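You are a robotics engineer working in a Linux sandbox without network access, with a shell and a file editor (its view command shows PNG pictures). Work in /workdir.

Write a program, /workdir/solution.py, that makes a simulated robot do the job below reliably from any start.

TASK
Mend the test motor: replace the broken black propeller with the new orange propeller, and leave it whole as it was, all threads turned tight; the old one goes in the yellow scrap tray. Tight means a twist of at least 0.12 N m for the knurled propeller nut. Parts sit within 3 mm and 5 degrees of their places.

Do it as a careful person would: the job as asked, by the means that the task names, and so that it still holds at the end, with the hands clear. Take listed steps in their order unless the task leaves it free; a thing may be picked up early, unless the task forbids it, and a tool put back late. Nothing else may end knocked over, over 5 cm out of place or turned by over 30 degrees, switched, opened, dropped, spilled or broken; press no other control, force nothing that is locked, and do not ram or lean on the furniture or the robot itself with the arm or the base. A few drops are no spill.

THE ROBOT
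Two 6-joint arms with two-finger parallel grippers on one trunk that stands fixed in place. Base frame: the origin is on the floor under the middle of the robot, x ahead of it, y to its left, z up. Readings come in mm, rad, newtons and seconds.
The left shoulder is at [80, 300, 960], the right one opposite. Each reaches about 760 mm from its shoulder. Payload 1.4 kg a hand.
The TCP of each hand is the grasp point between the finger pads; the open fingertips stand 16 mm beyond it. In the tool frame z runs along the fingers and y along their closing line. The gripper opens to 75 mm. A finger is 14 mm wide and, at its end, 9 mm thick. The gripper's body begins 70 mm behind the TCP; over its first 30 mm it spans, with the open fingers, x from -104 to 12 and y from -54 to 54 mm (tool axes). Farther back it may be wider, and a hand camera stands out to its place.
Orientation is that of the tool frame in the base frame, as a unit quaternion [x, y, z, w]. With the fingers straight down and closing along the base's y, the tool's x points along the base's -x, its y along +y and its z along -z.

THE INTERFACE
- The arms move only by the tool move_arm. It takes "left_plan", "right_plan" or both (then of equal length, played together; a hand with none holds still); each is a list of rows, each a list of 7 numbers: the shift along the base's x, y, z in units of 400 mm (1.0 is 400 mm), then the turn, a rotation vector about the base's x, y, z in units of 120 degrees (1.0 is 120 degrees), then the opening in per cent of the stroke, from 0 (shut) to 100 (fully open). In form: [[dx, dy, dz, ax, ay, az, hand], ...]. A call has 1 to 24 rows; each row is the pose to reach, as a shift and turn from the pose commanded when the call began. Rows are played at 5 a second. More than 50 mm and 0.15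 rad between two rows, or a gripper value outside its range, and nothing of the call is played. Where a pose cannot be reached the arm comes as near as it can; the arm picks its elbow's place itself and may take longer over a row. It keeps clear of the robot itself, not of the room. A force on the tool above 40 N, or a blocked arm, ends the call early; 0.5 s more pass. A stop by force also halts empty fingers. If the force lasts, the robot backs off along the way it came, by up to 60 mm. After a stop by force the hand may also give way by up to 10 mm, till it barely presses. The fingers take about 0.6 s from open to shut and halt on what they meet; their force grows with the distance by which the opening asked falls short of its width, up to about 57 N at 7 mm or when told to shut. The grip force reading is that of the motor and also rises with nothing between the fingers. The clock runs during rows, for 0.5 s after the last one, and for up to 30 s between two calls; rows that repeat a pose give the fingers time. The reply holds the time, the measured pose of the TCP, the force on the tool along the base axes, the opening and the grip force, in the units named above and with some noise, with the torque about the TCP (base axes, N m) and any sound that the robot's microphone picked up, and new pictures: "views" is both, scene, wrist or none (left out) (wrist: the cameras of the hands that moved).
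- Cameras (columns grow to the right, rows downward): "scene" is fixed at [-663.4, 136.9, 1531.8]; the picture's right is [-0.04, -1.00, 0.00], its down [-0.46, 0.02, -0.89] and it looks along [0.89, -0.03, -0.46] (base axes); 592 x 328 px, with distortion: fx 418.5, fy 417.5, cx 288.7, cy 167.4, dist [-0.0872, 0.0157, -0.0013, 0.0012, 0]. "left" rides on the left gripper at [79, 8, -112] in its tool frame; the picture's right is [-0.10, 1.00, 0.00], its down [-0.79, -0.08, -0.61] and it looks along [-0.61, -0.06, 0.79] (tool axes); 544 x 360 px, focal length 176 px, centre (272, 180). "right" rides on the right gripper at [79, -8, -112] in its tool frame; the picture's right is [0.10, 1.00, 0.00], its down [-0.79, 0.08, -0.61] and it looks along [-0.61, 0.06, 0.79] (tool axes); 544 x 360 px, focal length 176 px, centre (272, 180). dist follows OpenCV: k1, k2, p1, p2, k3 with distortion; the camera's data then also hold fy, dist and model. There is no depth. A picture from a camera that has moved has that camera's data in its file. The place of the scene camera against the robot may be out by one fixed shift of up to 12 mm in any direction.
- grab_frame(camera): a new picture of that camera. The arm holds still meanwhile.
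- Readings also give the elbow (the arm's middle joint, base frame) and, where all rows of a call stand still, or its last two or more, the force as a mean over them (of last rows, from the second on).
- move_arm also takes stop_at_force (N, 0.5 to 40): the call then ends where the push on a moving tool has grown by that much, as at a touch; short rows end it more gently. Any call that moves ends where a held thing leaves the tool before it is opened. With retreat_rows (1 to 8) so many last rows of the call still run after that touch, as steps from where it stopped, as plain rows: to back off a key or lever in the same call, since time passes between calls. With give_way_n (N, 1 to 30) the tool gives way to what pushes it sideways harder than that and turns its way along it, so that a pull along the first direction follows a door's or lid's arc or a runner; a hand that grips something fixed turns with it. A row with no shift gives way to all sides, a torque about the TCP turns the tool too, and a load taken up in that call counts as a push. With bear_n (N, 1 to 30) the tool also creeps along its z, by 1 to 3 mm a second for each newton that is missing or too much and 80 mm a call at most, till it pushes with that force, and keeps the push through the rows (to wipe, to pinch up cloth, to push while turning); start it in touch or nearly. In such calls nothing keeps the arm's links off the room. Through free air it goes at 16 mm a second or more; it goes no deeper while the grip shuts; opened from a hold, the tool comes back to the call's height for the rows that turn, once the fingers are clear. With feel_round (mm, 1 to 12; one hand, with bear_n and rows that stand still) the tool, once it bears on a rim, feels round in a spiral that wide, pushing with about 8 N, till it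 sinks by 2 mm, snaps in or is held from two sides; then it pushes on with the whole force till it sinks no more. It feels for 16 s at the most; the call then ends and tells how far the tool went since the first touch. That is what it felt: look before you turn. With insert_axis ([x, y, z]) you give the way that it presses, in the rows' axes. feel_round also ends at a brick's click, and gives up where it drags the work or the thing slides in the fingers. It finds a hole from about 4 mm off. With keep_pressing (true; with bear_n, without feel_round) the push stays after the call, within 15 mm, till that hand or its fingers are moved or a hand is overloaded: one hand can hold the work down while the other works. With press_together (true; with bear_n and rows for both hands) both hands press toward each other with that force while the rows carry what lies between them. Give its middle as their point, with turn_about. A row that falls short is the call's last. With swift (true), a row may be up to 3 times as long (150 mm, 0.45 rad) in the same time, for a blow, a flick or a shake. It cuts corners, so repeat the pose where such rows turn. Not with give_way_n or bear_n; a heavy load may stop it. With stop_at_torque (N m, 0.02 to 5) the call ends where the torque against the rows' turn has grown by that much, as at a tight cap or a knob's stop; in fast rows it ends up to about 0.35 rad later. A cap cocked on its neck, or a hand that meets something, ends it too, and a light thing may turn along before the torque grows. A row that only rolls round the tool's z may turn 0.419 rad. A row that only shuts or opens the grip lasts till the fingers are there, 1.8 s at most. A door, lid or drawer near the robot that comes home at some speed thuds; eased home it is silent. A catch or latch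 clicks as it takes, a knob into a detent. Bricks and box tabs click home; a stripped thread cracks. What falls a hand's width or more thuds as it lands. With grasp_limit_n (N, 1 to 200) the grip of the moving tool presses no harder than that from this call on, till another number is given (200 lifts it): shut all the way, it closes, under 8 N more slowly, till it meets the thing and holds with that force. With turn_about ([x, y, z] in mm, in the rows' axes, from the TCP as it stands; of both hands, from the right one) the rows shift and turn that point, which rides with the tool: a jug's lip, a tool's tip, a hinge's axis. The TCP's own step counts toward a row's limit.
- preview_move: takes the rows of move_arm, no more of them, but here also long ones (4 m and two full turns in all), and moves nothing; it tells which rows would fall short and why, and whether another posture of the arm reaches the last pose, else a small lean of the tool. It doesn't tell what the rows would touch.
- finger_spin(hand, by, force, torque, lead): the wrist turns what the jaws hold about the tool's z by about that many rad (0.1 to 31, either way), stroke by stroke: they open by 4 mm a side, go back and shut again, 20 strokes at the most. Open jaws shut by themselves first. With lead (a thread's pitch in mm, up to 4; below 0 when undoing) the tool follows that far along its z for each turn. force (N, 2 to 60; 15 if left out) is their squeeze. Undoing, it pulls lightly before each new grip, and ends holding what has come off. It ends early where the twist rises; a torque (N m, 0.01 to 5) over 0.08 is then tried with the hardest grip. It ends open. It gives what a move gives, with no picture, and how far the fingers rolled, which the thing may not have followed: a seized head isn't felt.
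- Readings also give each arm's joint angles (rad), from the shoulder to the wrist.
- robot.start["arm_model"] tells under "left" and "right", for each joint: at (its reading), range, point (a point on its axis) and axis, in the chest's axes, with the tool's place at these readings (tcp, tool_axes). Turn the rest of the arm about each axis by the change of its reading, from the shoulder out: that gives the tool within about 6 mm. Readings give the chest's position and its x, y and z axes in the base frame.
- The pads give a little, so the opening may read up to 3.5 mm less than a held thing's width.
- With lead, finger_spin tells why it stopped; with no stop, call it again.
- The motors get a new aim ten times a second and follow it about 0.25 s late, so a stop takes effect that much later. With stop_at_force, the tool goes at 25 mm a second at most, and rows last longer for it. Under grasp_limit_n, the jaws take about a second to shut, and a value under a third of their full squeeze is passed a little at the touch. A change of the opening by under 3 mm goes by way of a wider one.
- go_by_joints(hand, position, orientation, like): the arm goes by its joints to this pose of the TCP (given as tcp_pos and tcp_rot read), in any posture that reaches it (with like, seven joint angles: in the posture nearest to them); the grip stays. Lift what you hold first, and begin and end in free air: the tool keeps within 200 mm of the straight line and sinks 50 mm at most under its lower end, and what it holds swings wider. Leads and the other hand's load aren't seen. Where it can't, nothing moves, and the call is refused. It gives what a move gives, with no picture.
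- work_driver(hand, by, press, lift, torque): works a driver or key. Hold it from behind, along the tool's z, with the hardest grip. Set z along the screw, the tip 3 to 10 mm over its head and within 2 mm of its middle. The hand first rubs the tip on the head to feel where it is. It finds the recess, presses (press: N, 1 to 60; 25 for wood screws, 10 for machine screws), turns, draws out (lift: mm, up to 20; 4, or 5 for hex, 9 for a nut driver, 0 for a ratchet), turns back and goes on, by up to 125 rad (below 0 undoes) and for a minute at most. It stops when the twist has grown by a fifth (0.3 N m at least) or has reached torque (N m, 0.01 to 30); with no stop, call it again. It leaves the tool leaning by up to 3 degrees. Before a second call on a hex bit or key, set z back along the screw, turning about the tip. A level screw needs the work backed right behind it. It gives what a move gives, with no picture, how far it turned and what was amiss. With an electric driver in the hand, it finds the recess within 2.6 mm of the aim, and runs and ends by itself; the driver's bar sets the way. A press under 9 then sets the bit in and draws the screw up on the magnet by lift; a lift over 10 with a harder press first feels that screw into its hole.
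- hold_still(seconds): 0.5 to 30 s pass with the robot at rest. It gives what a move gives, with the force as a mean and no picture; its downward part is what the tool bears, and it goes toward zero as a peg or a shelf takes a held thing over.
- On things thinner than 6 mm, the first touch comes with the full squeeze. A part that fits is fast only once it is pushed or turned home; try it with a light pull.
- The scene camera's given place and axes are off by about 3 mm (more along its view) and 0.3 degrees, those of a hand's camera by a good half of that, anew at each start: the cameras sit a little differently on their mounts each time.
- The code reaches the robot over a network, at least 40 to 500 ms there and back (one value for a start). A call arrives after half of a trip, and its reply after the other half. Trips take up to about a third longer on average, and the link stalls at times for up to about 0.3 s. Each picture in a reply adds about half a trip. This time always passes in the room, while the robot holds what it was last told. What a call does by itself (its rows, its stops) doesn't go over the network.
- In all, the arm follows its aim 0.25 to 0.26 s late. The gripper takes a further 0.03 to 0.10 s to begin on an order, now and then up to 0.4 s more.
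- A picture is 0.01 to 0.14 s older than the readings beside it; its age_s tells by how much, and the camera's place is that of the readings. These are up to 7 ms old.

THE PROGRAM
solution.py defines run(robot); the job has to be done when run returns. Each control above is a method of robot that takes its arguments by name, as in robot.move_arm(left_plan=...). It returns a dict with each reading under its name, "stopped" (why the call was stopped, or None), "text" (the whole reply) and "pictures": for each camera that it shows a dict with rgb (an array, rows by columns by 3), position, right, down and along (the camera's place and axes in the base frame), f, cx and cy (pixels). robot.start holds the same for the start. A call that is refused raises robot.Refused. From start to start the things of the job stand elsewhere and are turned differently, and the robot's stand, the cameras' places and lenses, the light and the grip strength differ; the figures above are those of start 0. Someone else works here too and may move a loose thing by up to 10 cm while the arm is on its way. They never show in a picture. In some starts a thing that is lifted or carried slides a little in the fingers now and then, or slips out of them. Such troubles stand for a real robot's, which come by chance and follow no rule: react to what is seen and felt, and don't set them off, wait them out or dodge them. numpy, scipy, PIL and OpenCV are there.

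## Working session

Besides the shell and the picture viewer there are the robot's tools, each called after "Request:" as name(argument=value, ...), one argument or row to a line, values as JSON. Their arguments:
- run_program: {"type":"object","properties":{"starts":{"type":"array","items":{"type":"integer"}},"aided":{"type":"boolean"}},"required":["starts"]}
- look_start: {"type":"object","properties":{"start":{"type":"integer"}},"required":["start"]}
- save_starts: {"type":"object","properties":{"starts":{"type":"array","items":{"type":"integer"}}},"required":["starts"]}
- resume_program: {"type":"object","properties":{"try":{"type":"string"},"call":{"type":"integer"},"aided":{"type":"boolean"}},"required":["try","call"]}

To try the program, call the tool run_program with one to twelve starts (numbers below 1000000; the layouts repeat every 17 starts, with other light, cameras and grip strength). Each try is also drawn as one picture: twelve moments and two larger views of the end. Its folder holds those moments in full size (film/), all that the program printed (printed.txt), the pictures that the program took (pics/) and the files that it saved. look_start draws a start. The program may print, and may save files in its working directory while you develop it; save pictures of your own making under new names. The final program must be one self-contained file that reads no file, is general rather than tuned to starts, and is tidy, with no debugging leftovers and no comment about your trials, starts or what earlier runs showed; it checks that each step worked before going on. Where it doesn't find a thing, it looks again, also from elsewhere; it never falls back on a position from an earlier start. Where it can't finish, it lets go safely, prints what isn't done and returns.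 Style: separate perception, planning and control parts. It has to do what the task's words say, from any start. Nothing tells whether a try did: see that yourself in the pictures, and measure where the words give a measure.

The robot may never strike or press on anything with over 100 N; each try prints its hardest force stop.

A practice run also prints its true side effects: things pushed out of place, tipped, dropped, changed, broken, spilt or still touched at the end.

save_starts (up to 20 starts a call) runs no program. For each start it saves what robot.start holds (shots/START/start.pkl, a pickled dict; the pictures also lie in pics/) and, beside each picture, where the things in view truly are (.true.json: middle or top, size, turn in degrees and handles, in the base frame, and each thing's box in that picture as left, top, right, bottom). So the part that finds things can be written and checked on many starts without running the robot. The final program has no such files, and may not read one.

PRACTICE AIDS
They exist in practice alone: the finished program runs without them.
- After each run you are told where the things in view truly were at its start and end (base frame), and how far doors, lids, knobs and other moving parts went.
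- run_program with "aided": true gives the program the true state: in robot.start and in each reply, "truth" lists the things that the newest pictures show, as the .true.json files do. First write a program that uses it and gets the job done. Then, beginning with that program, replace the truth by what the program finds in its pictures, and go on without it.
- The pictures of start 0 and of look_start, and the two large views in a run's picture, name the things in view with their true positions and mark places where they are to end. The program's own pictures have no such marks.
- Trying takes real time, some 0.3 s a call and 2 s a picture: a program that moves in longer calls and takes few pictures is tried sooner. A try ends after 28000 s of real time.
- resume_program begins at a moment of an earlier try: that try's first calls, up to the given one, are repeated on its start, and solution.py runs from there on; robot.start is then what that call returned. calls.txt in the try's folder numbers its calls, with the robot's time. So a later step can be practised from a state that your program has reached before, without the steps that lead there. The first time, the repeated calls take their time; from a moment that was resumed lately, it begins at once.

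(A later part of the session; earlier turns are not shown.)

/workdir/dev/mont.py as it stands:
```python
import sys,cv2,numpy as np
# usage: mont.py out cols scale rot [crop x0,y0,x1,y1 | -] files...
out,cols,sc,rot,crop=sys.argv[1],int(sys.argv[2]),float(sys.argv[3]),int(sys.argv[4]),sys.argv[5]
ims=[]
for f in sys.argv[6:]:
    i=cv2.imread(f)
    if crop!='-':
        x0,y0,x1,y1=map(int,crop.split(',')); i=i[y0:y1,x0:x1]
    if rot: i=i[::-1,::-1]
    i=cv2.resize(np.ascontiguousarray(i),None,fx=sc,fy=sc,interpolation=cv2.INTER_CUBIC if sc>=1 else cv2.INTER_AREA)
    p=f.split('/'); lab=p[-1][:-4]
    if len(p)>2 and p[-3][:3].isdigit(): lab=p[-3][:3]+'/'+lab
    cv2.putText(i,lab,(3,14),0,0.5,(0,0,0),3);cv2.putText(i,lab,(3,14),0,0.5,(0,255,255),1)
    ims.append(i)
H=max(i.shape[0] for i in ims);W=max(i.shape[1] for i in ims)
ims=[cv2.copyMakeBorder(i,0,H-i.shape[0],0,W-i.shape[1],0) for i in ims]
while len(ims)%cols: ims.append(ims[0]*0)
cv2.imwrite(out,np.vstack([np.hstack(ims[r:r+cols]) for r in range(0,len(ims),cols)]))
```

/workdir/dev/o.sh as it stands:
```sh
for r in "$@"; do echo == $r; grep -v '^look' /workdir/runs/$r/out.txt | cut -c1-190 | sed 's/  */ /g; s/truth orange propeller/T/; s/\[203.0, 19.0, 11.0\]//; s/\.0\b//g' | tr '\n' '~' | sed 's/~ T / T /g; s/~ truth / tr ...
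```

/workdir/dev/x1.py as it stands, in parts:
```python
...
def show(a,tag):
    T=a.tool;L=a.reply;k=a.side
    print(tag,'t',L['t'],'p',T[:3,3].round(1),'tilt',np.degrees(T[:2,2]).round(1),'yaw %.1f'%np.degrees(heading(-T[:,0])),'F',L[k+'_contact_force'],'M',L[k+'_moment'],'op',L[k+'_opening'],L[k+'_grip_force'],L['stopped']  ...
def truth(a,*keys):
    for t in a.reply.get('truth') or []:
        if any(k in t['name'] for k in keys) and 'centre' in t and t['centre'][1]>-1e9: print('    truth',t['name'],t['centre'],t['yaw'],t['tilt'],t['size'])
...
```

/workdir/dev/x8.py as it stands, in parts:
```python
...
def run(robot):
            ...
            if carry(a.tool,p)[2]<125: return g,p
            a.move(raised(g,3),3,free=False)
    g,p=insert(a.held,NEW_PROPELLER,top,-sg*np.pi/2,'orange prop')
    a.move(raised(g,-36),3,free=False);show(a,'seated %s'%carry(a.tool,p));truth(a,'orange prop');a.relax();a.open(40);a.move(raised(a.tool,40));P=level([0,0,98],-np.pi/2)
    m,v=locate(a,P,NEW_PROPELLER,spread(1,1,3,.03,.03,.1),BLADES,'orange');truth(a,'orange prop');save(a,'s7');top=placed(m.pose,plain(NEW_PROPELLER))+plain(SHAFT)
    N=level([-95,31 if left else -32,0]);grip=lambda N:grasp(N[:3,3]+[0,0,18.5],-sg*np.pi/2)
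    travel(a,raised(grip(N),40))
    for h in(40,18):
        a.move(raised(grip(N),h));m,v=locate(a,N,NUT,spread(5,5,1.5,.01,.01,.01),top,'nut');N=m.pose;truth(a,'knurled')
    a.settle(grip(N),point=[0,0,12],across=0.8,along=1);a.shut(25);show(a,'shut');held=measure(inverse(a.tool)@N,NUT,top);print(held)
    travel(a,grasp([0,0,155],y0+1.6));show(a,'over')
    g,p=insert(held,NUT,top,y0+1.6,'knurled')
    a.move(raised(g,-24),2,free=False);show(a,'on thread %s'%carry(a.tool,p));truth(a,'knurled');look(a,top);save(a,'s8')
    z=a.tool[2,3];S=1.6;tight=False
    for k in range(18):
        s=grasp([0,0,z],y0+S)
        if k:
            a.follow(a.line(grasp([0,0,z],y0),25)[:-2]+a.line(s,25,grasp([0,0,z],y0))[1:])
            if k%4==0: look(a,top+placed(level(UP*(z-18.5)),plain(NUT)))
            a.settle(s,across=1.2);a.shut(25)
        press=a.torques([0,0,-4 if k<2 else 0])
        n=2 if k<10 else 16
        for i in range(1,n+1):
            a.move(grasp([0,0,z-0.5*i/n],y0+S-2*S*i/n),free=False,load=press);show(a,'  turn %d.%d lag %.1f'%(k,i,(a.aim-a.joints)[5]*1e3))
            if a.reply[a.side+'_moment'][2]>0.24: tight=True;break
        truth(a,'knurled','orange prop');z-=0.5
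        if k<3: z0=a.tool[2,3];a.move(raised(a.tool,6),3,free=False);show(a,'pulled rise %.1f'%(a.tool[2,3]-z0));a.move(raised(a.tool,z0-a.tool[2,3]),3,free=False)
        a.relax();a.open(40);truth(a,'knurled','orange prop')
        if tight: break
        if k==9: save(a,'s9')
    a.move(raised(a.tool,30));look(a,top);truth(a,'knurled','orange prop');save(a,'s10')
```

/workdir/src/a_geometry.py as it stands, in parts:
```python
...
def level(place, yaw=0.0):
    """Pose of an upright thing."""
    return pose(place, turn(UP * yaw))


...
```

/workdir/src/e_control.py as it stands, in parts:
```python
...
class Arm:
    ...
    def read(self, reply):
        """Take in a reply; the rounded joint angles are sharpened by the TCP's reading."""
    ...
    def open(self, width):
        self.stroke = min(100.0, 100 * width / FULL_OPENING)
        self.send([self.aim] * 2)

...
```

```bash
cd /workdir; sh dev/o.sh 022_start4 | sed 's/truth knurled propeller nut/N/g; s/\[24, 23, 12\]//g; s/tilt \[[^]]*\] yaw/yaw/'
```

```text
== 022_start4
held score 0.92 [ -1.58 -2.58 143.86] yaw -92.1
held score 0.92 [ -0.62 -1.24 133.99] yaw -90.2
settle True [ -0.33 -0.08 131.53] T [400, 40, 876] -90 0 
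 down [ -0.07 0.15 118.46] t 531 p [ 0.6 -0.6 135.3] yaw -87.9 F [0.3, -1, 0.9] M [0.02, 0.04, -0.01] op 16.8 27.8  T [400, 41, 864] -90 0 
seated [-0.06 -0.75 98.08] t 534 p [ 0.6 -1.6 114.9] yaw -87.9 F [2.9, -2, 6.9] M [-0.05, 0.01, 0.01] op 16.8 27.2  T [400, 41, 844] -90 1 
orange score 0.90 [ 0.46 -0.2 96.99] yaw -90.1 T [400, 41, 843] -90 0 
SAVED s7 calls 11
nut score 0.00 [-95. 31. 0.] yaw 0 N [303, 7, 746] 138 0 
nut score 0.00 [-95. 31. 0.] yaw 0 N [303, 7, 746] 138 0 
shut t 554.5 p [-94.3 30.3 19.9] yaw -89.9 F [-0.9, 0.5, 0.3] M [-0.01, -0.01, -0.03] op 0 0.1 
held score 0.00 [-94.94 31.18 -0.11] yaw -0
[[-0. 1. 0. 0.61]
 [ 1. 0. -0. -0.63]
 [-0. 0. -1. 19.9 ]
 [ 0. 0. 0. 1. ]]
over t 567.4 p [ 0.3 -0.1 155.9] yaw 54.3 F [-0.1, 0, 1.2] M [0.01, 0.02, -0.05] op 0 0 
held score 0.17 [ -1.57 -2.5 136.88] yaw 144.1
held score 0.17 [ -0.56 -2.1 131.83] yaw 143.8
settle True [ -0.14 0.28 131.43] N [303, 7, 746] 138 0 
 down [ 0.18 1.31 123.13] t 576.8 p [ 3.2 3.5 143.8] yaw 54.5 F [-0.1, 0, 4.7] M [0.04, 0.02, 0.01] op 0 0.1  N [303, 7, 746] 138 0 
on thread [ -0.13 0.49 122.37] t 579.9 p [ 2.9 2.8 143. ] yaw 54.1 F [1.5, 1.7, 9] M [0.11, 0.05, 0.02] op 0 0.1  N [303, 7, 746] 138 0 
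SAVED s8 calls 35
 turn 0.1 lag -12.5 t 585.2 p [ 3.8 1.6 145.1] yaw -36.7 F [-1.1, 1.3, 3.5] M [0.01, 0.03, 0.05] op 0 0.1 
 turn 0.2 lag -9.2 t 589.1 p [ 3.4 -1.5 146. ] yaw -128.9 F [2, -2.1, 3.7] M [-0.04, 0.01, 0.02] op 0 0.1  T [400, 41, 843] -90 0  N [303, 7, 746] 138 0 
pulled rise 5.8 t 591 p [ 3. -1.8 151.9] yaw -129 F [0.6, -0.1, -0.7] M [0, -0.01, -0.02] op 0 0  T [400, 41, 843] -90 0  N [303, 7, 746] 138 0 
 turn 1.1 lag -14.4 t 611.4 p [ -0.6 2.3 142.8] yaw -36.6 F [-2.8, 2.6, 2.1] M [-0.07, -0.07, 0.09] op 5.5 24.8 
 turn 1.2 lag -17.1 t 615.4 p [ 3.4 3.2 143.1] yaw -128 F [2.2, -2.4, 4.1] M [0, 0.06, 0.13] op 5.4 24.3  T [400, 41, 843] -90 0  N [303, 7, 746] 138 0 
pulled rise 1.5 t 616.8 p [ 3.1 4. 144.6] yaw -128 F [1, 0.4, -6.2] M [0.04, 0, -0.01] op 5.4 24.5  T [400, 41, 843] -90 0  N [303, 7, 746] 138 0 
 turn 2.1 lag -17.1 t 636.1 p [ 0.1 1.5 143. ] yaw -36.3 F [-2.2, 2.1, 0.3] M [0, 0.03, 0.1] op 5.3 23.8 
 turn 2.2 lag -15.7 t 640.1 p [ 2. 1.4 143.6] yaw -128.2 F [1.9, -1.6, 1.2] M [0.01, 0.03, 0.1] op 5.3 23.7  T [400, 41, 843] -90 0  N [303, 7, 746] 138 0 
pulled rise 0.4 t 641.4 p [ 1.2 2.3 144. ] yaw -128.2 F [-1.9, 2.7, -6.9] M [0, -0.04, 0.04] op 5.3 23.6  T [400, 41, 843] -90 0  N [303, 7, 746] 138 0 
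 turn 3.1 lag -15.6 t 660.7 p [ -0.1 1.6 142.8] yaw -36.5 F [-3.2, 3.9, 0.2] M [-0.05, 0.01, 0.09] op 5.5 24.2 
 turn 3.2 lag -16.3 t 664.6 p [ 1.8 1.1 143.5] yaw -128.2 F [2.7, -1.8, 0.7] M [-0.02, 0.04, 0.08] op 5.3 23.9  T [400, 41, 843] -90 0  N [303, 7, 746] 138 0  T [400, 41, 843] -90 0  N [303, 7, 746] 138 0 
 turn 4.1 lag -16.3 t 683.4 p [ -0.3 0.9 141.9] yaw -36.5 F [-3.5, 2.1, -1.1] M [0, -0.03, 0.06] op 5.3 23.7 
 turn 4.2 lag -16.1 t 687.3 p [ 1.6 0.8 142.6] yaw -128.3 F [2.1, -0.9, 0.8] M [-0.02, 0.02, 0.07] op 5.2 23.6  T [400, 41, 843] -90 0  N [303, 7, 746] 138 0  T [400, 41, 843] -90 0  N [303, 7, 746] 138 0 
 turn 5.1 lag -16.3 t 705 p [ 0.4 0.3 142.1] yaw -36.4 F [-2.6, 2.1, 0.4] M [0, 0.01, 0.11] op 5.6 23.9 
 turn 5.2 lag -16.2 t 708.9 p [ 1.8 0.7 142.6] yaw -128.2 F [2.7, -0.7, 1.8] M [-0.09, -0.01, 0.1] op 5.1 24.4  T [400, 41, 843] -90 0  N [303, 7, 746] 138 0  T [400, 41, 843] -90 0  N [303, 7, 746] 138 0 
 turn 6.1 lag -12 t 726.5 p [ 0.2 0.4 142. ] yaw -36.8 F [-2.3, 2, 0.1] M [0.02, 0.01, 0.07] op 5.4 23.4 
 turn 6.2 lag -17 t 730.4 p [ 1.5 0.2 142.6] yaw -128.3 F [2.2, -1.2, 1] M [-0.11, 0.02, 0.08] op 5.4 23.6  T [400, 41, 843] -90 0  N [303, 7, 746] 138 0  T [400, 41, 843] -90 0  N [303, 7, 746] 138 0 
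 turn 7.1 lag -21.2 t 748 p [ 0.3 0.4 141.5] yaw -36.2 F [-3.7, 2.2, 0.4] M [-0.09, 0.01, 0.12] op 5.4 23.2 
 turn 7.2 lag -12 t 751.9 p [ 1.4 0.8 142. ] yaw -128.5 F [1.6, 0.8, -0.5] M [0.03, 0.04, 0.01] op 5.3 22.9  T [400, 41, 843] -90 0  N [303, 7, 746] 138 0  T [400, 41, 843] -90 0  N [303, 7, 746] 138 0 
 turn 8.1 lag -21.9 t 770.6 p [ 0. 0.2 140.3] yaw -36.3 F [-3, 3.4, 0] M [-0.04, -0.01, 0.12] op 5.4 24.3 
 turn 8.2 lag -17.5 t 774.6 p [ 1.5 0.2 140.9] yaw -128.2 F [2.2, -1, 1.4] M [-0.03, -0.07, 0.07] op 5.4 23.9  T [400, 41, 843] -90 0  N [303, 7, 746] 138 0  T [400, 41, 843] -90 0  N [303, 7, 746] 138 0 
 turn 9.1 lag -13.8 t 793 p [ 0.2 0. 140.3] yaw -36.6 F [-3.1, 1.8, -0.6] M [0.02, -0.03, 0.1] op 5.8 23.3 
 turn 9.2 lag -19.4 t 796.9 p [ 1.2 0.2 140.9] yaw -128.1 F [2.5, -2.1, 0.9] M [-0.1, 0, 0.11] op 5.8 22.8  T [400, 41, 843] -90 0  N [303, 7, 746] 138 0  T [400, 41, 843] -90 0  N [303, 7, 746] 138 0 
SAVED s9 calls 123
 turn 10.1 lag -19.8 t 812.2 p [ -0.6 -0.1 137. ] yaw 43.8 F [-2.9, 2.2, 0] M [-0.09, 0.01, 0.11] op 5.3 24.6 
 turn 10.2 lag -17.2 t 813.5 p [ -0.3 0.2 137.2] yaw 32.3 F [-5.1, 2.7, 0.7] M [-0.1, -0.14, 0.1] op 5.2 25 
 turn 10.3 lag -14.4 t 814.9 p [ 0.2 0.3 137.4] yaw 20.7 F [-2.5, 1.3, -1] M [0, -0.02, 0.12] op 5.2 24.8 
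 turn 10.4 lag -18.8 t 816.1 p [ 0.2 0.2 137.6] yaw 9.6 F [-4.2, 1.4, -0.1] M [0, -0.06, 0.11] op 5.2 24.6 
 turn 10.5 lag -18 t 817.4 p [ 0.4 0.4 137.9] yaw -1.8 F [-2.9, 2, -1] M [0, 0, 0.09] op 5.2 24.8 
 turn 10.6 lag -17.4 t 818.7 p [ 0.4 0.2 137.9] yaw -13.4 F [-2.9, 2.7, -1.1] M [-0.11, 0, 0.11] op 5.4 24.6 
 turn 10.7 lag -22.8 t 820 p [ 0.1 -0. 137.9] yaw -24.7 F [-5.2, 3.7, 0] M [-0.11, -0.09, 0.09] op 5.5 25.2 
 turn 10.8 lag -18.6 t 821.3 p [ 0.4 -0.3 138.9] yaw -36.3 F [1.9, -1.2, -0.5] M [0.02, 0.06, 0.07] op 5.5 25 
 turn 10.9 lag -21.4 t 822.6 p [ 0.3 0.2 138.9] yaw -47.6 F [-0.3, 0.1, 0] M [-0.08, -0.04, 0.19] op 5.4 24.3 
 turn 10.10 lag -20.8 t 823.8 p [ 0.9 -0.3 139.1] yaw -59.1 F [2.2, -2.5, 1] M [-0.02, -0.04, 0.09] op 5.4 24.7 
 turn 10.11 lag -18.1 t 825.1 p [ 0.6 -0.3 138.9] yaw -70.8 F [0.3, 0, 0.2] M [-0.01, -0.02, 0.05] op 5.4 24.2 
 turn 10.12 lag -22.4 t 826.4 p [ 0.9 -0.5 139. ] yaw -81.9 F [2.3, -1.9, 1.5] M [-0.09, 0.03, 0.11] op 5.4 24.9 
 turn 10.13 lag -18.8 t 827.7 p [ 0.8 -0.3 139. ] yaw -93.6 F [3.4, -1.4, 0.6] M [-0.07, -0.05, 0.09] op 5.4 24.7 
 turn 10.14 lag -16.1 t 829 p [ 1.2 -0.3 138.8] yaw -105.2 F [3.4, -2, 1.9] M [-0.02, -0.04, 0.12] op 5.5 24.9 
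 turn 10.15 lag -20.8 t 830.2 p [ 1.1 -0.2 138.8] yaw -116.4 F [0.8, -1.5, 1] M [0.01, 0.02, 0.14] op 5.2 25.1 
 turn 10.16 lag -21 t 831.5 p [ 1.4 -0.2 138.8] yaw -127.8 F [2.1, -1.9, 1.2] M [0.03, 0.15, 0.11] op 5.2 24.5  T [400, 41, 843] -90 0  N [303, 7, 746] 138 0  T [400, 41, 843] -90 0  N [303, 7, 746] 138 0 
 turn 11.1 lag -17.9 t 849.1 p [ -0.2 0.1 137.6] yaw 43.8 F [-2.9, 1.5, 0.3] M [0, -0.02, 0.14] op 5.2 24.2 
 turn 11.2 lag -22.4 t 850.4 p [ -0. 0.3 137.6] yaw 32.7 F [-3.5, 2.7, -0.1] M [-0.05, -0.01, 0.17] op 5.2 24.9 
 turn 11.3 lag -10.5 t 851.7 p [ 0.3 0.6 137.8] yaw 20.6 F [-2.8, 0.8, 0.7] M [0.03, 0.03, 0.07] op 5.2 24.1 
 turn 11.4 lag -23.9 t 853 p [ 0.6 0.6 137.8] yaw 10 F [-4.9, 2.9, -0.9] M [-0.01, -0.12, 0.15] op 5.2 24.3 
 turn 11.5 lag -22.1 t 854.3 p [ 0.9 0.5 138.1] yaw -1.7 F [-3.4, 3.2, -0.2] M [-0.08, -0.01, 0.11] op 5.2 25 
 turn 11.6 lag -17.5 t 855.6 p [ 1.2 -0.2 138.3] yaw -13.4 F [-2.1, 2.4, 0.1] M [-0.01, -0.01, 0.08] op 5.4 24.4 
 turn 11.7 lag -22.8 t 856.8 p [ 1. -0.1 138.4] yaw -24.6 F [-3.1, 2.4, 0] M [-0.1, -0.03, 0.15] op 5.4 25 
 turn 11.8 lag -18.7 t 858.1 p [ 1.2 -0.4 139. ] yaw -36.3 F [0.3, -1.2, 1] M [0.03, 0.03, 0.13] op 5.4 24.8 
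 turn 11.9 lag -22.5 t 859.4 p [ 1.4 -0.8 139.4] yaw -47.5 F [3.5, -2.2, 1.4] M [-0.04, 0.07, 0.15] op 5.3 24.3 
 turn 11.10 lag -20.8 t 860.7 p [ 1.2 -0.8 139.3] yaw -59.1 F [2, -2.4, 0.7] M [-0.05, -0.03, 0.13] op 5.4 25.7 
 turn 11.11 lag -20.2 t 862 p [ 0.9 -0.8 139.2] yaw -70.6 F [2.8, -1.9, 1.1] M [-0.02, -0.02, 0.08] op 5.4 24.8 
 turn 11.12 lag -24.4 t 863.2 p [ 0.7 -0.6 139.2] yaw -81.8 F [2.2, -2.3, 1] M [-0.06, 0.03, 0.14] op 5.4 24.8 
 turn 11.13 lag -17 t 864.5 p [ 0.6 -0.5 139.3] yaw -93.8 F [3.4, -1, 0.6] M [-0.09, 0.06, 0.13] op 5.4 24.6 
 turn 11.14 lag -18.3 t 865.8 p [ 0.9 -0.2 139.3] yaw -105.1 F [2.8, -2.2, 1.5] M [-0.03, 0.09, 0.11] op 5.3 24.4 
 turn 11.15 lag -21.8 t 867 p [ 1. -0.2 139.3] yaw -116.4 F [3.7, -2.2, 0.7] M [-0.03, 0.05, 0.12] op 5.2 24.9 
 turn 11.16 lag -19.1 t 868.3 p [ 1.3 -0.2 139. ] yaw -128 F [1.9, -1.7, 0.5] M [-0.04, -0.03, 0.08] op 5.2 24.1  T [400, 41, 843] -90 0  N [303, 7, 746] 138 0  T [400, 41, 843] -90 0  N [303, 7, 746] 138 0 
 turn 12.1 lag -18.1 t 885 p [ -0.4 -0.6 139. ] yaw 43.7 F [-5.3, 3.4, -1] M [-0.03, -0.09, 0.12] op 5.3 24.6 
 turn 12.2 lag -24.6 t 886.2 p [ -0.2 0.1 139.1] yaw 32.7 F [-3.6, 2.3, 0] M [0.02, 0.09, 0.1] op 5.5 24.9 
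 turn 12.3 lag -19.8 t 887.5 p [ -0.3 0.2 139.2] yaw 21 F [-2.3, 1.8, 0.2] M [0, 0.08, 0.07] op 5.5 25.1 
 turn 12.4 lag -21.1 t 888.8 p [ 0.3 0.2 139.5] yaw 9.7 F [-0.2, 0, 0.4] M [0.12, 0.05, 0.1] op 5.5 24.9 
 turn 12.5 lag -16.3 t 890 p [ 0.3 0.4 139.4] yaw -2 F [-2.4, 2.3, -0.2] M [-0.03, 0.07, 0.08] op 5.5 24.9 
 turn 12.6 lag -15.8 t 891.3 p [ 0.6 0.2 139.5] yaw -13.6 F [-2.1, 1.7, 2] M [0.02, -0.03, 0.1] op 5.3 24.6 
 turn 12.7 lag -17.2 t 892.5 p [ 0.8 0. 139.8] yaw -24.8 F [-2, 0.8, 1.1] M [0.04, 0.01, 0.06] op 5.4 25.2 
 turn 12.8 lag -20 t 893.8 p [ 0.6 0.4 140.3] yaw -36.2 F [-1, -0.3, -1.4] M [-0.01, 0.05, 0.1] op 5.4 24.4 
 turn 12.9 lag -21.7 t 895.1 p [ 1.1 -0.2 140.4] yaw -47.4 F [2.4, -1.6, 1.2] M [0.05, -0.01, 0.15] op 5.4 24.4 
 turn 12.10 lag -18.3 t 896.4 p [ 1.1 -0.5 140.6] yaw -59.3 F [2.6, -1.5, 0.9] M [-0.04, -0.03, 0.14] op 5.3 25.1 
 turn 12.11 lag -18.7 t 897.6 p [ 1. -0.6 140.6] yaw -70.7 F [3, -1.8, 1.7] M [-0.02, 0, 0.08] op 5.3 24.8 
 turn 12.12 lag -22.9 t 898.9 p [ 0.9 -0.3 140.4] yaw -81.9 F [1.4, 0.1, 2] M [-0.03, 0.08, 0.12] op 5.3 25.1 
 turn 12.13 lag -14.3 t 900.2 p [ 0.9 -0.2 140.3] yaw -93.8 F [2.4, -1, 1] M [-0.09, 0.08, 0.07] op 5.3 24.9 
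 turn 12.14 lag -18.7 t 901.5 p [ 1.1 0.1 140.4] yaw -105.1 F [1.1, -2.3, 2] M [-0.04, -0.06, 0.1] op 5.3 24 
 turn 12.15 lag -19.2 t 902.8 p [ 1.2 0.1 140.2] yaw -116.4 F [2.7, -1.2, 1.9] M [-0.05, 0, 0.14] op 5.1 24.6 
 turn 12.16 lag -16.6 t 904 p [ 1.6 0.1 140.4] yaw -128.1 F [2.5, -2.4, 1.2] M [-0.01, 0.01, 0.11] op 5.1 25.4  T [400, 41, 843] -90 0  N [303, 7, 746] 138 0  T [400, 41, 843] -90 0  N [303, 7, 746] 138 0 
 turn 13.1 lag -22 t 919.4 p [ -0.3 0.1 138.1] yaw 44.1 F [-2.4, 0.9, 0.1] M [0.03, 0.09, 0.12] op 5.3 25 
 turn 13.2 lag -17.6 t 920.7 p [ -0.2 0.5 138.1] yaw 32.5 F [-2.8, 2.5, 0.5] M [0.06, 0.1, 0.1] op 5.3 24.8 
 turn 13.3 lag -17.7 t 922 p [ 0.1 0.2 138.2] yaw 21 F [-2.8, 2.5, 0.3] M [0.06, 0.1, 0.06] op 5.2 24.2 
 turn 13.4 lag -17.2 t 923.3 p [ 0.2 0.4 138.1] yaw 9.5 F [-4.5, 3.3, -1.3] M [-0.08, -0.11, 0.16] op 5.2 24.7 
 turn 13.5 lag -20.3 t 924.6 p [ 0.7 0.1 138.7] yaw -1.8 F [0.5, -0.3, 0.4] M [0, 0.03, 0.13] op 5.3 25.1 
 turn 13.6 lag -12.8 t 925.9 p [ 0.6 0.1 138.4] yaw -13.7 F [-1.6, 1.4, -0.5] M [0.03, 0.06, 0.1] op 5.3 24.7 
 turn 13.7 lag -24.2 t 927.1 p [ 0.5 0.4 138.5] yaw -24.4 F [-1.9, 2.7, 0.2] M [-0.03, -0.03, 0.12] op 5.4 24.9 
 turn 13.8 lag -15 t 928.4 p [ 0.3 0.1 138.4] yaw -36.5 F [-5.5, 3.4, -0.4] M [-0.15, -0.13, 0.03] op 5.4 24.9 
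 turn 13.9 lag -22.8 t 929.7 p [ 0.7 -0.1 139.3] yaw -47.5 F [1.1, -0.5, -0.5] M [-0.11, -0.02, 0.13] op 5.2 24.5 
 turn 13.10 lag -18.1 t 930.9 p [ 0.5 -0. 139.2] yaw -59.2 F [0.8, 0.2, -0.4] M [-0.05, 0.03, 0.1] op 5.4 25.1 
 turn 13.11 lag -18.7 t 932.2 p [ 0.9 -0.2 139.5] yaw -70.7 F [2.4, -2, 1.3] M [-0.02, 0.02, 0.08] op 5.4 24.6 
 turn 13.12 lag -17.7 t 933.5 p [ 0.8 -0.2 139.5] yaw -82.1 F [3.1, -2.2, 1.3] M [0.01, 0.04, 0.12] op 5.4 25.2 
 turn 13.13 lag -17.3 t 934.8 p [ 1. -0.1 139.6] yaw -93.7 F [2.9, -2.1, 1.4] M [-0.02, 0.03, 0.11] op 5.4 25 
 turn 13.14 lag -18.6 t 936 p [ 1. -0.1 139.4] yaw -105 F [2.8, -2, 0.3] M [-0.02, 0.05, 0.12] op 5.4 24.4 
 turn 13.15 lag -21.3 t 937.3 p [ 1.4 0.3 139.3] yaw -116.3 F [2.7, -2.7, 1.9] M [-0.02, 0.05, 0.11] op 5.3 25.4 
 turn 13.16 lag -21.6 t 938.6 p [ 1.4 0.1 139.4] yaw -127.8 F [2.5, -1.8, 1.8] M [-0.04, 0.1, 0.07] op 5.3 24.9  T [400, 41, 843] -90 0  N [303, 7, 746] 138 0  T [400, 41, 843] -90 0  N [303, 7, 746] 138 0 
 turn 14.1 lag -17 t 953.5 p [ -0.4 -0.4 135.9] yaw 43.7 F [-2, 1.6, 0.2] M [-0.15, -0.07, 0.06] op 5.1 23.2 
 turn 14.2 lag -15.3 t 954.7 p [ -0.3 -0. 135.7] yaw 32.1 F [-6.3, 3.8, -0.4] M [-0.13, -0.15, 0.09] op 5.4 23.6 
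 turn 14.3 lag -15.7 t 956 p [ -0.3 0.1 136. ] yaw 20.7 F [-4.3, 2, 0.4] M [-0.11, -0.09, 0.12] op 5.4 23 
 turn 14.4 lag -23.1 t 957.3 p [ -0.4 0.3 136. ] yaw 9.7 F [-3, 1.2, -0.3] M [0.01, 0.05, 0.12] op 5.4 22.9 
 turn 14.5 lag -16.2 t 958.6 p [ -0.1 0.3 136.3] yaw -2.1 F [-3.6, 2.4, 0.3] M [-0.05, 0.06, 0.08] op 5.4 23.4 
 turn 14.6 lag -13.7 t 959.9 p [ -0.2 0.5 136.3] yaw -13.7 F [-3.6, 3.4, -0.3] M [-0.05, 0.01, 0.1] op 5.3 22.5 
 turn 14.7 lag -23 t 961.1 p [ 0.1 0.4 136.3] yaw -24.5 F [-2.9, 1.6, -0.2] M [0.02, -0.04, 0.13] op 5.5 22.9 
 turn 14.8 lag -14.8 t 962.4 p [ 0.2 0.4 136.5] yaw -36.5 F [-1.2, 0.7, -0.1] M [-0.16, 0.06, 0.12] op 5.5 23.4 
 turn 14.9 lag -19.7 t 963.7 p [ 0.5 0.1 137.3] yaw -47.6 F [4, -2.7, 0.2] M [0.09, -0.03, 0.12] op 5.4 22.6 
 turn 14.10 lag -16.1 t 965 p [ 0.4 0.3 137.3] yaw -59.3 F [-0.5, 0.8, -3.4] M [-0.07, -0.07, 0.07] op 5.4 23.2 
 turn 14.11 lag -16.6 t 966.3 p [ 0.7 0.2 137.4] yaw -70.8 F [2.2, -2.2, 0.2] M [-0.11, -0.11, 0.03] op 5.4 22.4 
 turn 14.12 lag -19.8 t 967.6 p [ 0.6 0.4 137.3] yaw -82 F [1.7, 0.3, -1.1] M [-0.02, -0.02, 0.16] op 5.3 23.2 
 turn 14.13 lag -14.1 t 968.8 p [ 0.9 0.2 137.4] yaw -93.8 F [5.3, -3.1, 0.8] M [-0.08, 0.23, 0.09] op 5.3 23.2 
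 turn 14.14 lag -14.6 t 970.1 p [ 1.2 0.2 137.4] yaw -105.3 F [4.3, -3.1, 0] M [0.06, 0.09, 0.09] op 5.1 22.9 
 turn 14.15 lag -17.1 t 971.4 p [ 1.2 0.3 137.3] yaw -116.6 F [3.1, -2.1, 0.6] M [0.02, 0.14, 0.13] op 5.5 23.6 
 turn 14.16 lag -21.5 t 972.7 p [ 1.2 -0.1 137.1] yaw -127.9 F [2.5, -1, -0.5] M [-0.04, 0.03, 0.07] op 5.5 23.2  T [400, 41, 843] -90 0  N [303, 7, 746] 138 0  T [400, 41, 843] -90 0  N [303, 7, 746] 138 0 
 turn 15.1 lag -17.1 t 990.7 p [ -0.6 -0.2 136. ] yaw 43.6 F [-3.8, 1.5, -0.9] M [0.04, 0.04, 0.07] op 5.4 23.2 
 turn 15.2 lag -15.7 t 992 p [ -0.5 -0. 136. ] yaw 32.1 F [-3.2, 2.3, 0.4] M [0.01, 0.05, 0.12] op 5.5 23 
 turn 15.3 lag -16.8 t 993.2 p [ -0.7 -0.1 136.2] yaw 20.7 F [-3.1, 2.3, 0.6] M [-0.02, 0.08, 0.05] op 5.5 23.4 
 turn 15.4 lag -21.2 t 994.5 p [ -0.6 -0.1 136.2] yaw 9.5 F [-3.9, 1.5, 0.5] M [-0.06, -0.08, 0.15] op 5.5 23.2 
 turn 15.5 lag -18.3 t 995.8 p [ -0.3 0.4 136.5] yaw -2 F [-3.3, 3.8, 0.3] M [-0.05, -0.02, 0.11] op 5.5 23.3 
 turn 15.6 lag -12.8 t 997.1 p [ -0.2 0.4 136.5] yaw -13.8 F [-2.6, 3.3, -0.1] M [0.03, -0.01, 0.09] op 5.2 22.4 
 turn 15.7 lag -21.1 t 998.4 p [ -0.2 0.3 136.7] yaw -24.8 F [-4.4, 2.4, 0.3] M [0.01, 0.02, 0.13] op 5.3 23.2 
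 turn 15.8 lag -18.9 t 999.6 p [ -0.2 0.7 137.3] yaw -36.4 F [1.8, -0.9, 0] M [0, 0.02, 0.1] op 5.3 22.8 
 turn 15.9 lag -19.8 t 1000.9 p [ 0.1 0.4 137.4] yaw -47.8 F [2.5, -1.7, -0.1] M [-0.05, 0.01, 0.11] op 5.1 22.8 
 turn 15.10 lag -21.2 t 1002.2 p [ 0.6 0.4 137.4] yaw -59.1 F [3, -2.4, 0.7] M [0.01, 0, 0.13] op 5.6 23.8 
 turn 15.11 lag -11.6 t 1003.4 p [ 0.4 0.5 137.6] yaw -71.2 F [1.3, -0.9, -0.2] M [-0.04, -0.01, 0.09] op 5.6 22.6 
 turn 15.12 lag -19.9 t 1004.7 p [ 0.7 0.7 137.5] yaw -82.1 F [-0.1, -0.5, 0.2] M [-0.12, 0.02, 0.12] op 5.6 23.1 
 turn 15.13 lag -19.4 t 1006 p [ 0.9 0.8 137.3] yaw -93.6 F [3.2, -1.9, 1.1] M [-0.08, 0.03, 0.09] op 5.6 23.2 
 turn 15.14 lag -16.7 t 1007.2 p [ 1.2 0.9 137.3] yaw -105.1 F [1.7, -1.3, 0.3] M [-0.06, -0.07, 0.1] op 5.1 22.6 
 turn 15.15 lag -12.2 t 1008.5 p [ 1.5 1.1 137.5] yaw -116.9 F [3.1, -2.3, 0.9] M [-0.05, 0.06, 0.06] op 5.4 24 
 turn 15.16 lag -13.6 t 1009.8 p [ 1.9 1.1 137.4] yaw -128.2 F [3.2, -1.3, 1.2] M [-0.05, 0.04, 0.07] op 5.4 23.3  T [400, 41, 843] -90 0  N [303, 7, 746] 138 0  T [400, 41, 843] -90 0  N [303, 7, 746] 138 0 
 turn 16.1 lag -14.1 t 1026.9 p [ -0.3 0.1 135.6] yaw 43.5 F [-1.2, 1.6, 0.5] M [-0.03, -0.13, 0.11] op 5.4 22.8 
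 turn 16.2 lag -16.5 t 1028.2 p [ -0.5 0.2 135.6] yaw 32.2 F [-3.4, 1.5, 0.5] M [-0.02, -0.05, 0.1] op 5.6 23.8 
 turn 16.3 lag -16.6 t 1029.5 p [ -0.4 0. 136.1] yaw 20.7 F [-0.2, 0.1, -0.4] M [0.06, 0.07, 0.1] op 5.6 23.4 
 turn 16.4 lag -20 t 1030.8 p [ -0.3 0.2 136.1] yaw 9.5 F [-2.8, 2.4, 1.2] M [-0.02, -0.04, 0.14] op 5.6 23.5 
 turn 16.5 lag -16.1 t 1032 p [ -0.1 0.6 136.2] yaw -2 F [0, 0.4, 1.3] M [0.01, 0.09, 0.08] op 5.6 23.3 
 turn 16.6 lag -18.6 t 1033.3 p [ -0.2 0.5 136.4] yaw -13.5 F [-3.9, 2.8, 0] M [-0.1, 0, 0.06] op 5.4 22.5 
 turn 16.7 lag -22 t 1034.6 p [ -0.3 0.3 136.3] yaw -24.7 F [-3.2, 2.1, 0.1] M [-0.1, -0.02, 0.17] op 5.6 27.3 
 turn 16.8 lag -19.8 t 1035.8 p [ 0.1 0.3 136.4] yaw -36.3 F [-1.3, 0.9, 0.3] M [0.05, 0.02, 0.16] op 5.6 27.2 
 turn 16.9 lag -22.6 t 1037.1 p [ 0.5 0.1 137.2] yaw -47.5 F [2.4, -2, 0.8] M [-0.04, 0.09, 0.15] op 5.5 26.7 
 turn 16.10 lag -22.1 t 1038.4 p [ 0.6 0.1 137.2] yaw -59 F [3, -2.4, 1.8] M [-0.06, -0.06, 0.14] op 5.2 26.9 
 turn 16.11 lag -14.6 t 1039.7 p [ 0.5 -0.2 137.3] yaw -71 F [3.5, -2.4, 0.7] M [-0.02, 0, 0.08] op 5.2 27 
 turn 16.12 lag -23.9 t 1041 p [ 0.6 0. 137.2] yaw -81.8 F [3.3, -2.6, 2] M [-0.09, 0.04, 0.11] op 5.2 27.5 
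 turn 16.13 lag -22.3 t 1042.2 p [ 0.6 0.6 137.2] yaw -93.4 F [2.3, -2, 0.6] M [-0.05, 0.03, 0.13] op 5.2 27.7 
 turn 16.14 lag -19.6 t 1043.5 p [ 0.6 0.7 137.3] yaw -105 F [1.7, -1.9, 1.3] M [-0.01, 0.02, 0.1] op 5.6 26.5 
 turn 16.15 lag -22.2 t 1044.8 p [ 1.3 0.9 137.2] yaw -116.2 F [1.9, -1, 0.5] M [-0.05, 0, 0.08] op 5.4 27.4 
 turn 16.16 lag -15.6 t 1046 p [ 1.7 1. 137.3] yaw -128 F [2.3, -1, 1.3] M [-0.05, 0.13, 0.09] op 5.4 27.5  T [400, 41, 843] -90 0  N [303, 7, 746] 138 0  T [400, 41, 843] -90 0  N [303, 7, 746] 138 0 
 turn 17.1 lag -13.8 t 1061.3 p [ -0.6 0.1 135.4] yaw 43.5 F [-3.2, 1.3, 0.1] M [0.02, -0.08, 0.1] op 5.3 24.6 
 turn 17.2 lag -23.3 t 1062.6 p [ -0.4 0.4 135.5] yaw 32.7 F [-3.9, 1.5, 0.3] M [0.03, 0.06, 0.11] op 5.4 24.8 
 turn 17.3 lag -9.3 t 1063.9 p [ -0.5 0.4 135.7] yaw 20.4 F [-2.6, 0.5, 0.1] M [0.16, 0.15, 0.08] op 5.2 24.7 
 turn 17.4 lag -23.6 t 1065.2 p [ -0.2 0.4 135.9] yaw 9.9 F [-2.1, 0.5, -0.7] M [0.05, 0.06, 0.12] op 5.3 23.8 
 turn 17.5 lag -19 t 1066.5 p [ -0.2 0.4 136. ] yaw -1.9 F [-2.4, 1.5, 0] M [0.05, 0.07, 0.11] op 5.3 24.3 
 turn 17.6 lag -18.4 t 1067.7 p [ 0. 0.3 136.2] yaw -13.4 F [-1.9, 1.2, 0.2] M [-0.01, -0.03, 0.06] op 5.4 24.1 
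 turn 17.7 lag -23.7 t 1069 p [ -0.3 0.4 136.2] yaw -24.6 F [-2.5, 1.7, 1] M [0.03, 0.02, 0.1] op 5.6 24.6 
 turn 17.8 lag -15.5 t 1070.3 p [ 0. 0.4 136.4] yaw -36.5 F [-1.4, 1, 1] M [0.02, 0.03, 0.09] op 5.6 25 
 turn 17.9 lag -20.4 t 1071.6 p [ 0.3 -0. 136.3] yaw -47.7 F [3, -1.6, 4.9] M [0.04, -0.02, 0.09] op 5.3 24.5 
 turn 17.10 lag -21.7 t 1072.9 p [ 0.6 0. 136.9] yaw -59 F [1.6, -1.8, 0.9] M [-0.08, -0.07, 0.12] op 5.3 24.7 
 turn 17.11 lag -19.2 t 1074.2 p [ 0.7 0. 137.1] yaw -70.6 F [1.8, -0.8, 0.6] M [-0.05, -0.04, 0.08] op 5.3 24.9 
 turn 17.12 lag -20.4 t 1075.5 p [ 0.5 0.1 137.3] yaw -82.1 F [2.5, -2.1, 1.3] M [-0.02, -0.02, 0.11] op 5.3 24.3 
 turn 17.13 lag -22 t 1076.7 p [ 0.7 0. 137.2] yaw -93.5 F [0.5, -0.9, 1.4] M [-0.11, -0.07, 0.07] op 5.3 24.5 
 turn 17.14 lag -17.3 t 1078 p [ 0.7 0.2 137.1] yaw -105.2 F [2.4, -0.4, 1] M [-0.11, 0.03, 0.09] op 5.3 24.1 
 turn 17.15 lag -23 t 1079.3 p [ 1.4 0.4 137.1] yaw -116.2 F [1.6, -2.1, 2.3] M [-0.1, -0.06, 0.08] op 5.4 24.8 
 turn 17.16 lag -19.2 t 1080.6 p [ 1.3 0.2 137.1] yaw -127.9 F [2.6, -2.3, 1.5] M [-0.09, 0, 0.11] op 5.4 24.9  T [400, 41, 843] -90 0  N [303, 7, 746] 138 0  T [400, 41, 843] -90 0  N [303, 7, 746] 138 0  T [400, 41, 843] -90 0  N [303, 7, 746] 138 0 
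SAVED s10 calls 309
```

```bash
cd /workdir; python3 - <<'E'
s=open('dev/x8.py').read()
s=s.replace("N=m.pose;truth(a,'knurled')\n","N=m.pose;truth(a,'knurled')\n        if m.score==0 and left: N=level([-97,-33,0])\n")
s=s.replace("show(a,'shut');held=","show(a,'shut');assert a.opening>20;held=")
s=s.replace(""";show(a,'  turn %d.%d lag %.1f'%(k,i,(a.aim-a.joints)[5]*1e3))
            if a.reply[a.side+'_moment'][2]>0.24: tight=True;break""",""";M=a.reply[a.side+'_moment'][2];print('%.2f/%.0f'%(M,-(a.aim-a.joints)[5]*1e3),end=' ')
            if M>0.15: a.read(robot.hold_still(seconds=1));M=a.reply[a.side+'_moment'][2];print('(%.2f)'%M,end=' ')
            if M>0.24: tight=True;break
        show(a,'turn %d'%k)""")
s=s.replace("truth(a,'knurled','orange prop');z-=0.5","z-=0.5").replace("n=2 if k<10 else 16","n=2 if k<10 else 24").replace("range(18)","range(15)")
open('dev/x8.py','w').write(s)
E
```

```text
(no output)
```

Request:
resume_program(
  try="021_start14",
  call=235,
  aided=true,
)

```text
start 14: the program ran to its end; ended at 785 s after 169 calls; force stops 0; side effects: prop nut is still touched; picture: runs/023_start14/film.png
truly, at the start (base frame, mm): orange propeller middle [634.0, -79.0, 771.0], turned -85.0 degrees; red nose cone middle [450.0, -60.0, 871.0], turned -90.0 degrees; broken black propeller middle [450.0, -50.0, 843.0], turned -90.0 degrees; scrap tray top [500.0, 150.0, 744.0], turned -90.0 degrees; yellow servo middle [555.0, -340.0, 763.0], turned -93.0 degrees; plywood deck middle [425.0, -470.0, 781.0], turned -90.0 degrees; green servo middle [555.0, -400.0, 763.0], turned -88.0 degrees; yellow scrap tray middle [500.0, 150.0, 755.0], turned -90.0 degrees; red servo middle [555.0, -460.0, 763.0], turned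 -86.0 degrees; white servo horn middle [640.0, -345.0, 757.0], turned -90.0 degrees; horn holder middle [640.0, -400.0, 748.0], turned -90.0 degrees; black clamp strap middle [595.0, -560.0, 747.0], turned -87.0 degrees; propeller holder middle [634.0, -79.0, 759.0], turned -85.0 degrees; blue radio battery middle [390.0, -645.0, 752.0], turned -85.0 degrees; grey receiver middle [460.0, -645.0, 752.0], turned -94.0 degrees; radio deck leaflet middle [784.0, -470.0, 873.0], turned -90.0 degrees
truly, at the end (base frame, mm): orange propeller middle [450.0, -60.0, 843.0], turned -89.0 degrees; knurled propeller nut middle [93.0, 82.0, 151.0], turned 69.0 degrees; red nose cone middle [356.0, -244.0, 761.0], turned -67.0 degrees; broken black propeller middle [499.0, 147.0, 749.0], turned 176.0 degrees; scrap tray top [501.0, 147.0, 744.0], turned -89.0 degrees; propeller holder middle [635.0, -79.0, 759.0], turned -85.0 degrees; yellow scrap tray middle [501.0, 147.0, 755.0], turned -89.0 degrees; yellow servo middle [555.0, -340.0, 763.0], turned -93.0 degrees; propeller leaflet middle [783.0, 22.0, 873.0], turned -89.0 degrees; white servo horn middle [640.0, -345.0, 757.0], turned -90.0 degrees; green servo middle [555.0, -400.0, 763.0], turned -88.0 degrees; white servo horn middle [640.0, -400.0, 757.0], turned -90.0 degrees; horn holder middle [640.0, -400.0, 748.0], turned -90.0 degrees; red servo middle [555.0, -460.0, 763.0], turned -86.0 degrees; plywood deck middle [425.0, -470.0, 781.0], turned -90.0 degrees
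```

```bash
cd /workdir; sed -i 's/cut -c1-190/cut -c1-400/' dev/o.sh; sh dev/o.sh 023_start14 | sed 's/truth knurled propeller nut/N/g; s/\[24, 23, 12\]//g; s/tilt \[[^]]*\] yaw/yaw/; s/ M \[[^]]*\]//'
```

```text
== 023_start14
held score 0.86 [ -0.68 2.96 144.67] yaw -92.3
held score 0.90 [ -0.44 1.43 135.36] yaw -89.6
settle True [ -0.47 0.04 131.85] T [449, -59, 876] -89 1 
 down [ -0.13 -0.08 118.22] t 465.9 p [ -0.2 -2.1 133.5] yaw 92.2 F [-0.8, 0.1, 1.4] op 16.9 26.1  T [449, -60, 863] -89 1 
seated [ 0.15 0.1 98.79] t 468.7 p [ 0. -1.9 114.1] yaw 92.3 F [1.7, 2.2, 5.5] op 16.9 26.7  T [450, -61, 844] -89 1 
orange score 0.91 [-0.02 -0.25 99.37] yaw -89.4 T [450, -61, 843] -89 0 
SAVED s7 calls 12
nut score 0.82 [-95.43 -30.72 -1.29] yaw -0 N [355, -92, 746] -124 0 
nut score 1.00 [-95.41 -30.12 -2.26] yaw -0 N [355, -92, 746] -124 0 
shut t 491.3 p [-95.9 -29.5 16.6] yaw 90 F [0.7, -0.9, 0.1] op 22.2 21.5 
held score 1.00 [-96.21 -29.43 -2.55] yaw -0.1
[[ 0. -1. -0.01 0.24]
 [-1. -0. 0. 0.22]
 [-0. 0.01 -1. 19.04]
 [ 0. 0. 0. 1. ]]
over t 498.4 p [ 0.4 1.1 155.1] yaw 123.8 F [-0.1, 1.1, -0.2] op 22.1 20.6 
held score 0.72 [ -0.55 2.91 135.36] yaw 33.8
held score 0.72 [ -1.25 1.4 129.95] yaw 33.7
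settle True [ 0.18 -0.29 130.29] N [451, -62, 879] -91 1 
 down [ 0.34 0.12 124.17] t 506 p [ 0.4 0.4 144.3] yaw 123.9 F [-0.5, 0.3, 3] op 22.2 20.5  N [451, -62, 874] -91 1 
on thread [ 0.88 0.2 123.41] t 509 p [ 0.8 0.5 143.5] yaw 123.8 F [1.4, 2.5, 10.1] op 22.2 20.9  N [451, -62, 874] -91 1 
SAVED s8 calls 38
0.04/-8 0.01/-5 turn 0 t 517.7 p [ 0.3 2.8 144.4] yaw -59.4 F [2.3, 2.3, 3.8] op 22.2 20.8 
pulled rise 6.4 t 518.9 p [ -0.8 1.5 150.8] yaw -59.4 F [-1.2, -0.1, -1.7] op 22.2 21  T [450, -60, 843] -89 0  N [103, 40, 153] -33 131 
0.14/-26 0.14/-22 turn 1 t 541.9 p [ -0.6 1.1 138.7] yaw -58.4 F [3, 1.5, 0.8] op 5.3 27.9 
pulled rise 0.9 t 543.1 p [ -1.4 0.5 139.6] yaw -58.4 F [-2.7, -1.3, -7.3] op 5.3 28.1  T [450, -60, 843] -89 0  N [93, 82, 151] 69 90 
0.13/-26 0.14/-24 turn 2 t 567.3 p [ 0.8 -0.6 143.5] yaw -58.4 F [0.4, 0.6, -1.8] op 5.3 27.7 
pulled rise 0.3 t 569.1 p [ 0.3 -1.2 143.8] yaw -58.3 F [-1.7, -0.2, -6.1] op 5.3 28  T [450, -60, 843] -89 0  N [93, 82, 151] 69 90 
0.17/-22 (0.19) 0.08/-25 turn 3 t 592.1 p [ 0.3 0.5 140.7] yaw -58.3 F [3.1, 2.1, -0.9] op 5.4 25.5  T [450, -60, 843] -89 0  N [93, 82, 151] 69 90 
0.16/-25 (0.18) 0.18/-23 (0.15) turn 4 t 617.1 p [ 0.5 0.1 142.7] yaw -58.4 F [2.9, 1.6, 0.2] op 5.4 28.3  T [450, -60, 843] -89 0  N [93, 82, 151] 69 90 
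0.20/-24 (0.17) 0.18/-25 (0.18) turn 5 t 641 p [ 0.5 0.1 138.1] yaw -58.3 F [2.8, 1.9, -0.8] op 5.3 28  T [450, -60, 843] -89 0  N [93, 82, 151] 69 90 
0.16/-24 (0.13) 0.16/-24 (0.16) turn 6 t 665.2 p [ 0.7 -0.1 141.5] yaw -58.3 F [3.2, 2.7, 0] op 5.2 28.5  T [450, -60, 843] -89 0  N [93, 82, 151] 69 90 
0.14/-23 0.13/-26 turn 7 t 687.1 p [ 0.7 -0.7 140.8] yaw -58.2 F [2.8, 1.7, 1] op 5.5 28.1  T [450, -60, 843] -89 0  N [93, 82, 151] 69 90 
0.13/-25 0.14/-23 turn 8 t 710.5 p [ 0.4 0. 139.6] yaw -58.3 F [4.6, 2.5, 0.6] op 5.4 27.9  T [450, -60, 843] -89 0  N [93, 82, 151] 69 90 
0.15/-29 0.16/-25 (0.19) turn 9 t 733 p [ 0.3 -0.2 139.7] yaw -58.2 F [2.4, 2.1, 0.3] op 5.2 27.7  T [450, -60, 843] -89 0  N [93, 82, 151] 69 90 
SAVED s9 calls 134
0.13/-26 0.10/-13 0.14/-27 0.16/-23 (0.16) 0.14/-26 0.11/-25 0.16/-31 (0.17) 0.13/-24 0.18/-21 (0.11) 0.09/-22 0.19/-26 (0.19) 0.15/-27 0.10/-25 0.12/-17 0.18/-25 (0.18) 0.19/-26 (0.19) 0.17/-24 (0.15) 0.09/-19 0.17/-27 (0.25) turn 10 t 781.3 p [ 1. -0.6 138.3] yaw -20 F [3.2, 2.2, -0.4] op 5 27.2  T [450, -60, 843] -89 0  N [93, 82, 151] 69 90  T [450, -60, 843] -89 0  N [93, 82, 151] 69 90 
SAVED s10 calls 169
```

```bash
cd /workdir; ls runs/023_start14/pics/*.png runs/022_start4/pics/*.png | tr '\n' ' '; python3 dev/mont.py dev/m.png 5 3 1 215,110,335,230 $(ls runs/023_start14/pics/*.png | head -10) $(ls runs/012_start4/pics/*left.png | sed -n '11,20p')
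```

```text
runs/022_start4/pics/303_left.png runs/022_start4/pics/304_left.png runs/022_start4/pics/306_left.png runs/022_start4/pics/314_left.png runs/022_start4/pics/320_left.png runs/022_start4/pics/322_left.png runs/022_start4/pics/326_left.png runs/022_start4/pics/331_left.png runs/022_start4/pics/334_left.png runs/022_start4/pics/340_left.png runs/022_start4/pics/383_left.png runs/022_start4/pics/418_left.png runs/022_start4/pics/485_left.png runs/022_start4/pics/580_left.png runs/022_start4/pics/626_left.png runs/023_start14/pics/276_right.png runs/023_start14/pics/277_right.png runs/023_start14/pics/279_right.png runs/023_start14/pics/288_right.png runs/023_start14/pics/294_right.png runs/023_start14/pics/296_right.png runs/023_start14/pics/304_right.png runs/023_start14/pics/308_right.png runs/023_start14/pics/310_right.png runs/023_start14/pics/316_right.png runs/023_start14/pics/359_right.png runs/023_start14/pics/402_right.png runs/023_start14/pics/455_right.png 
```

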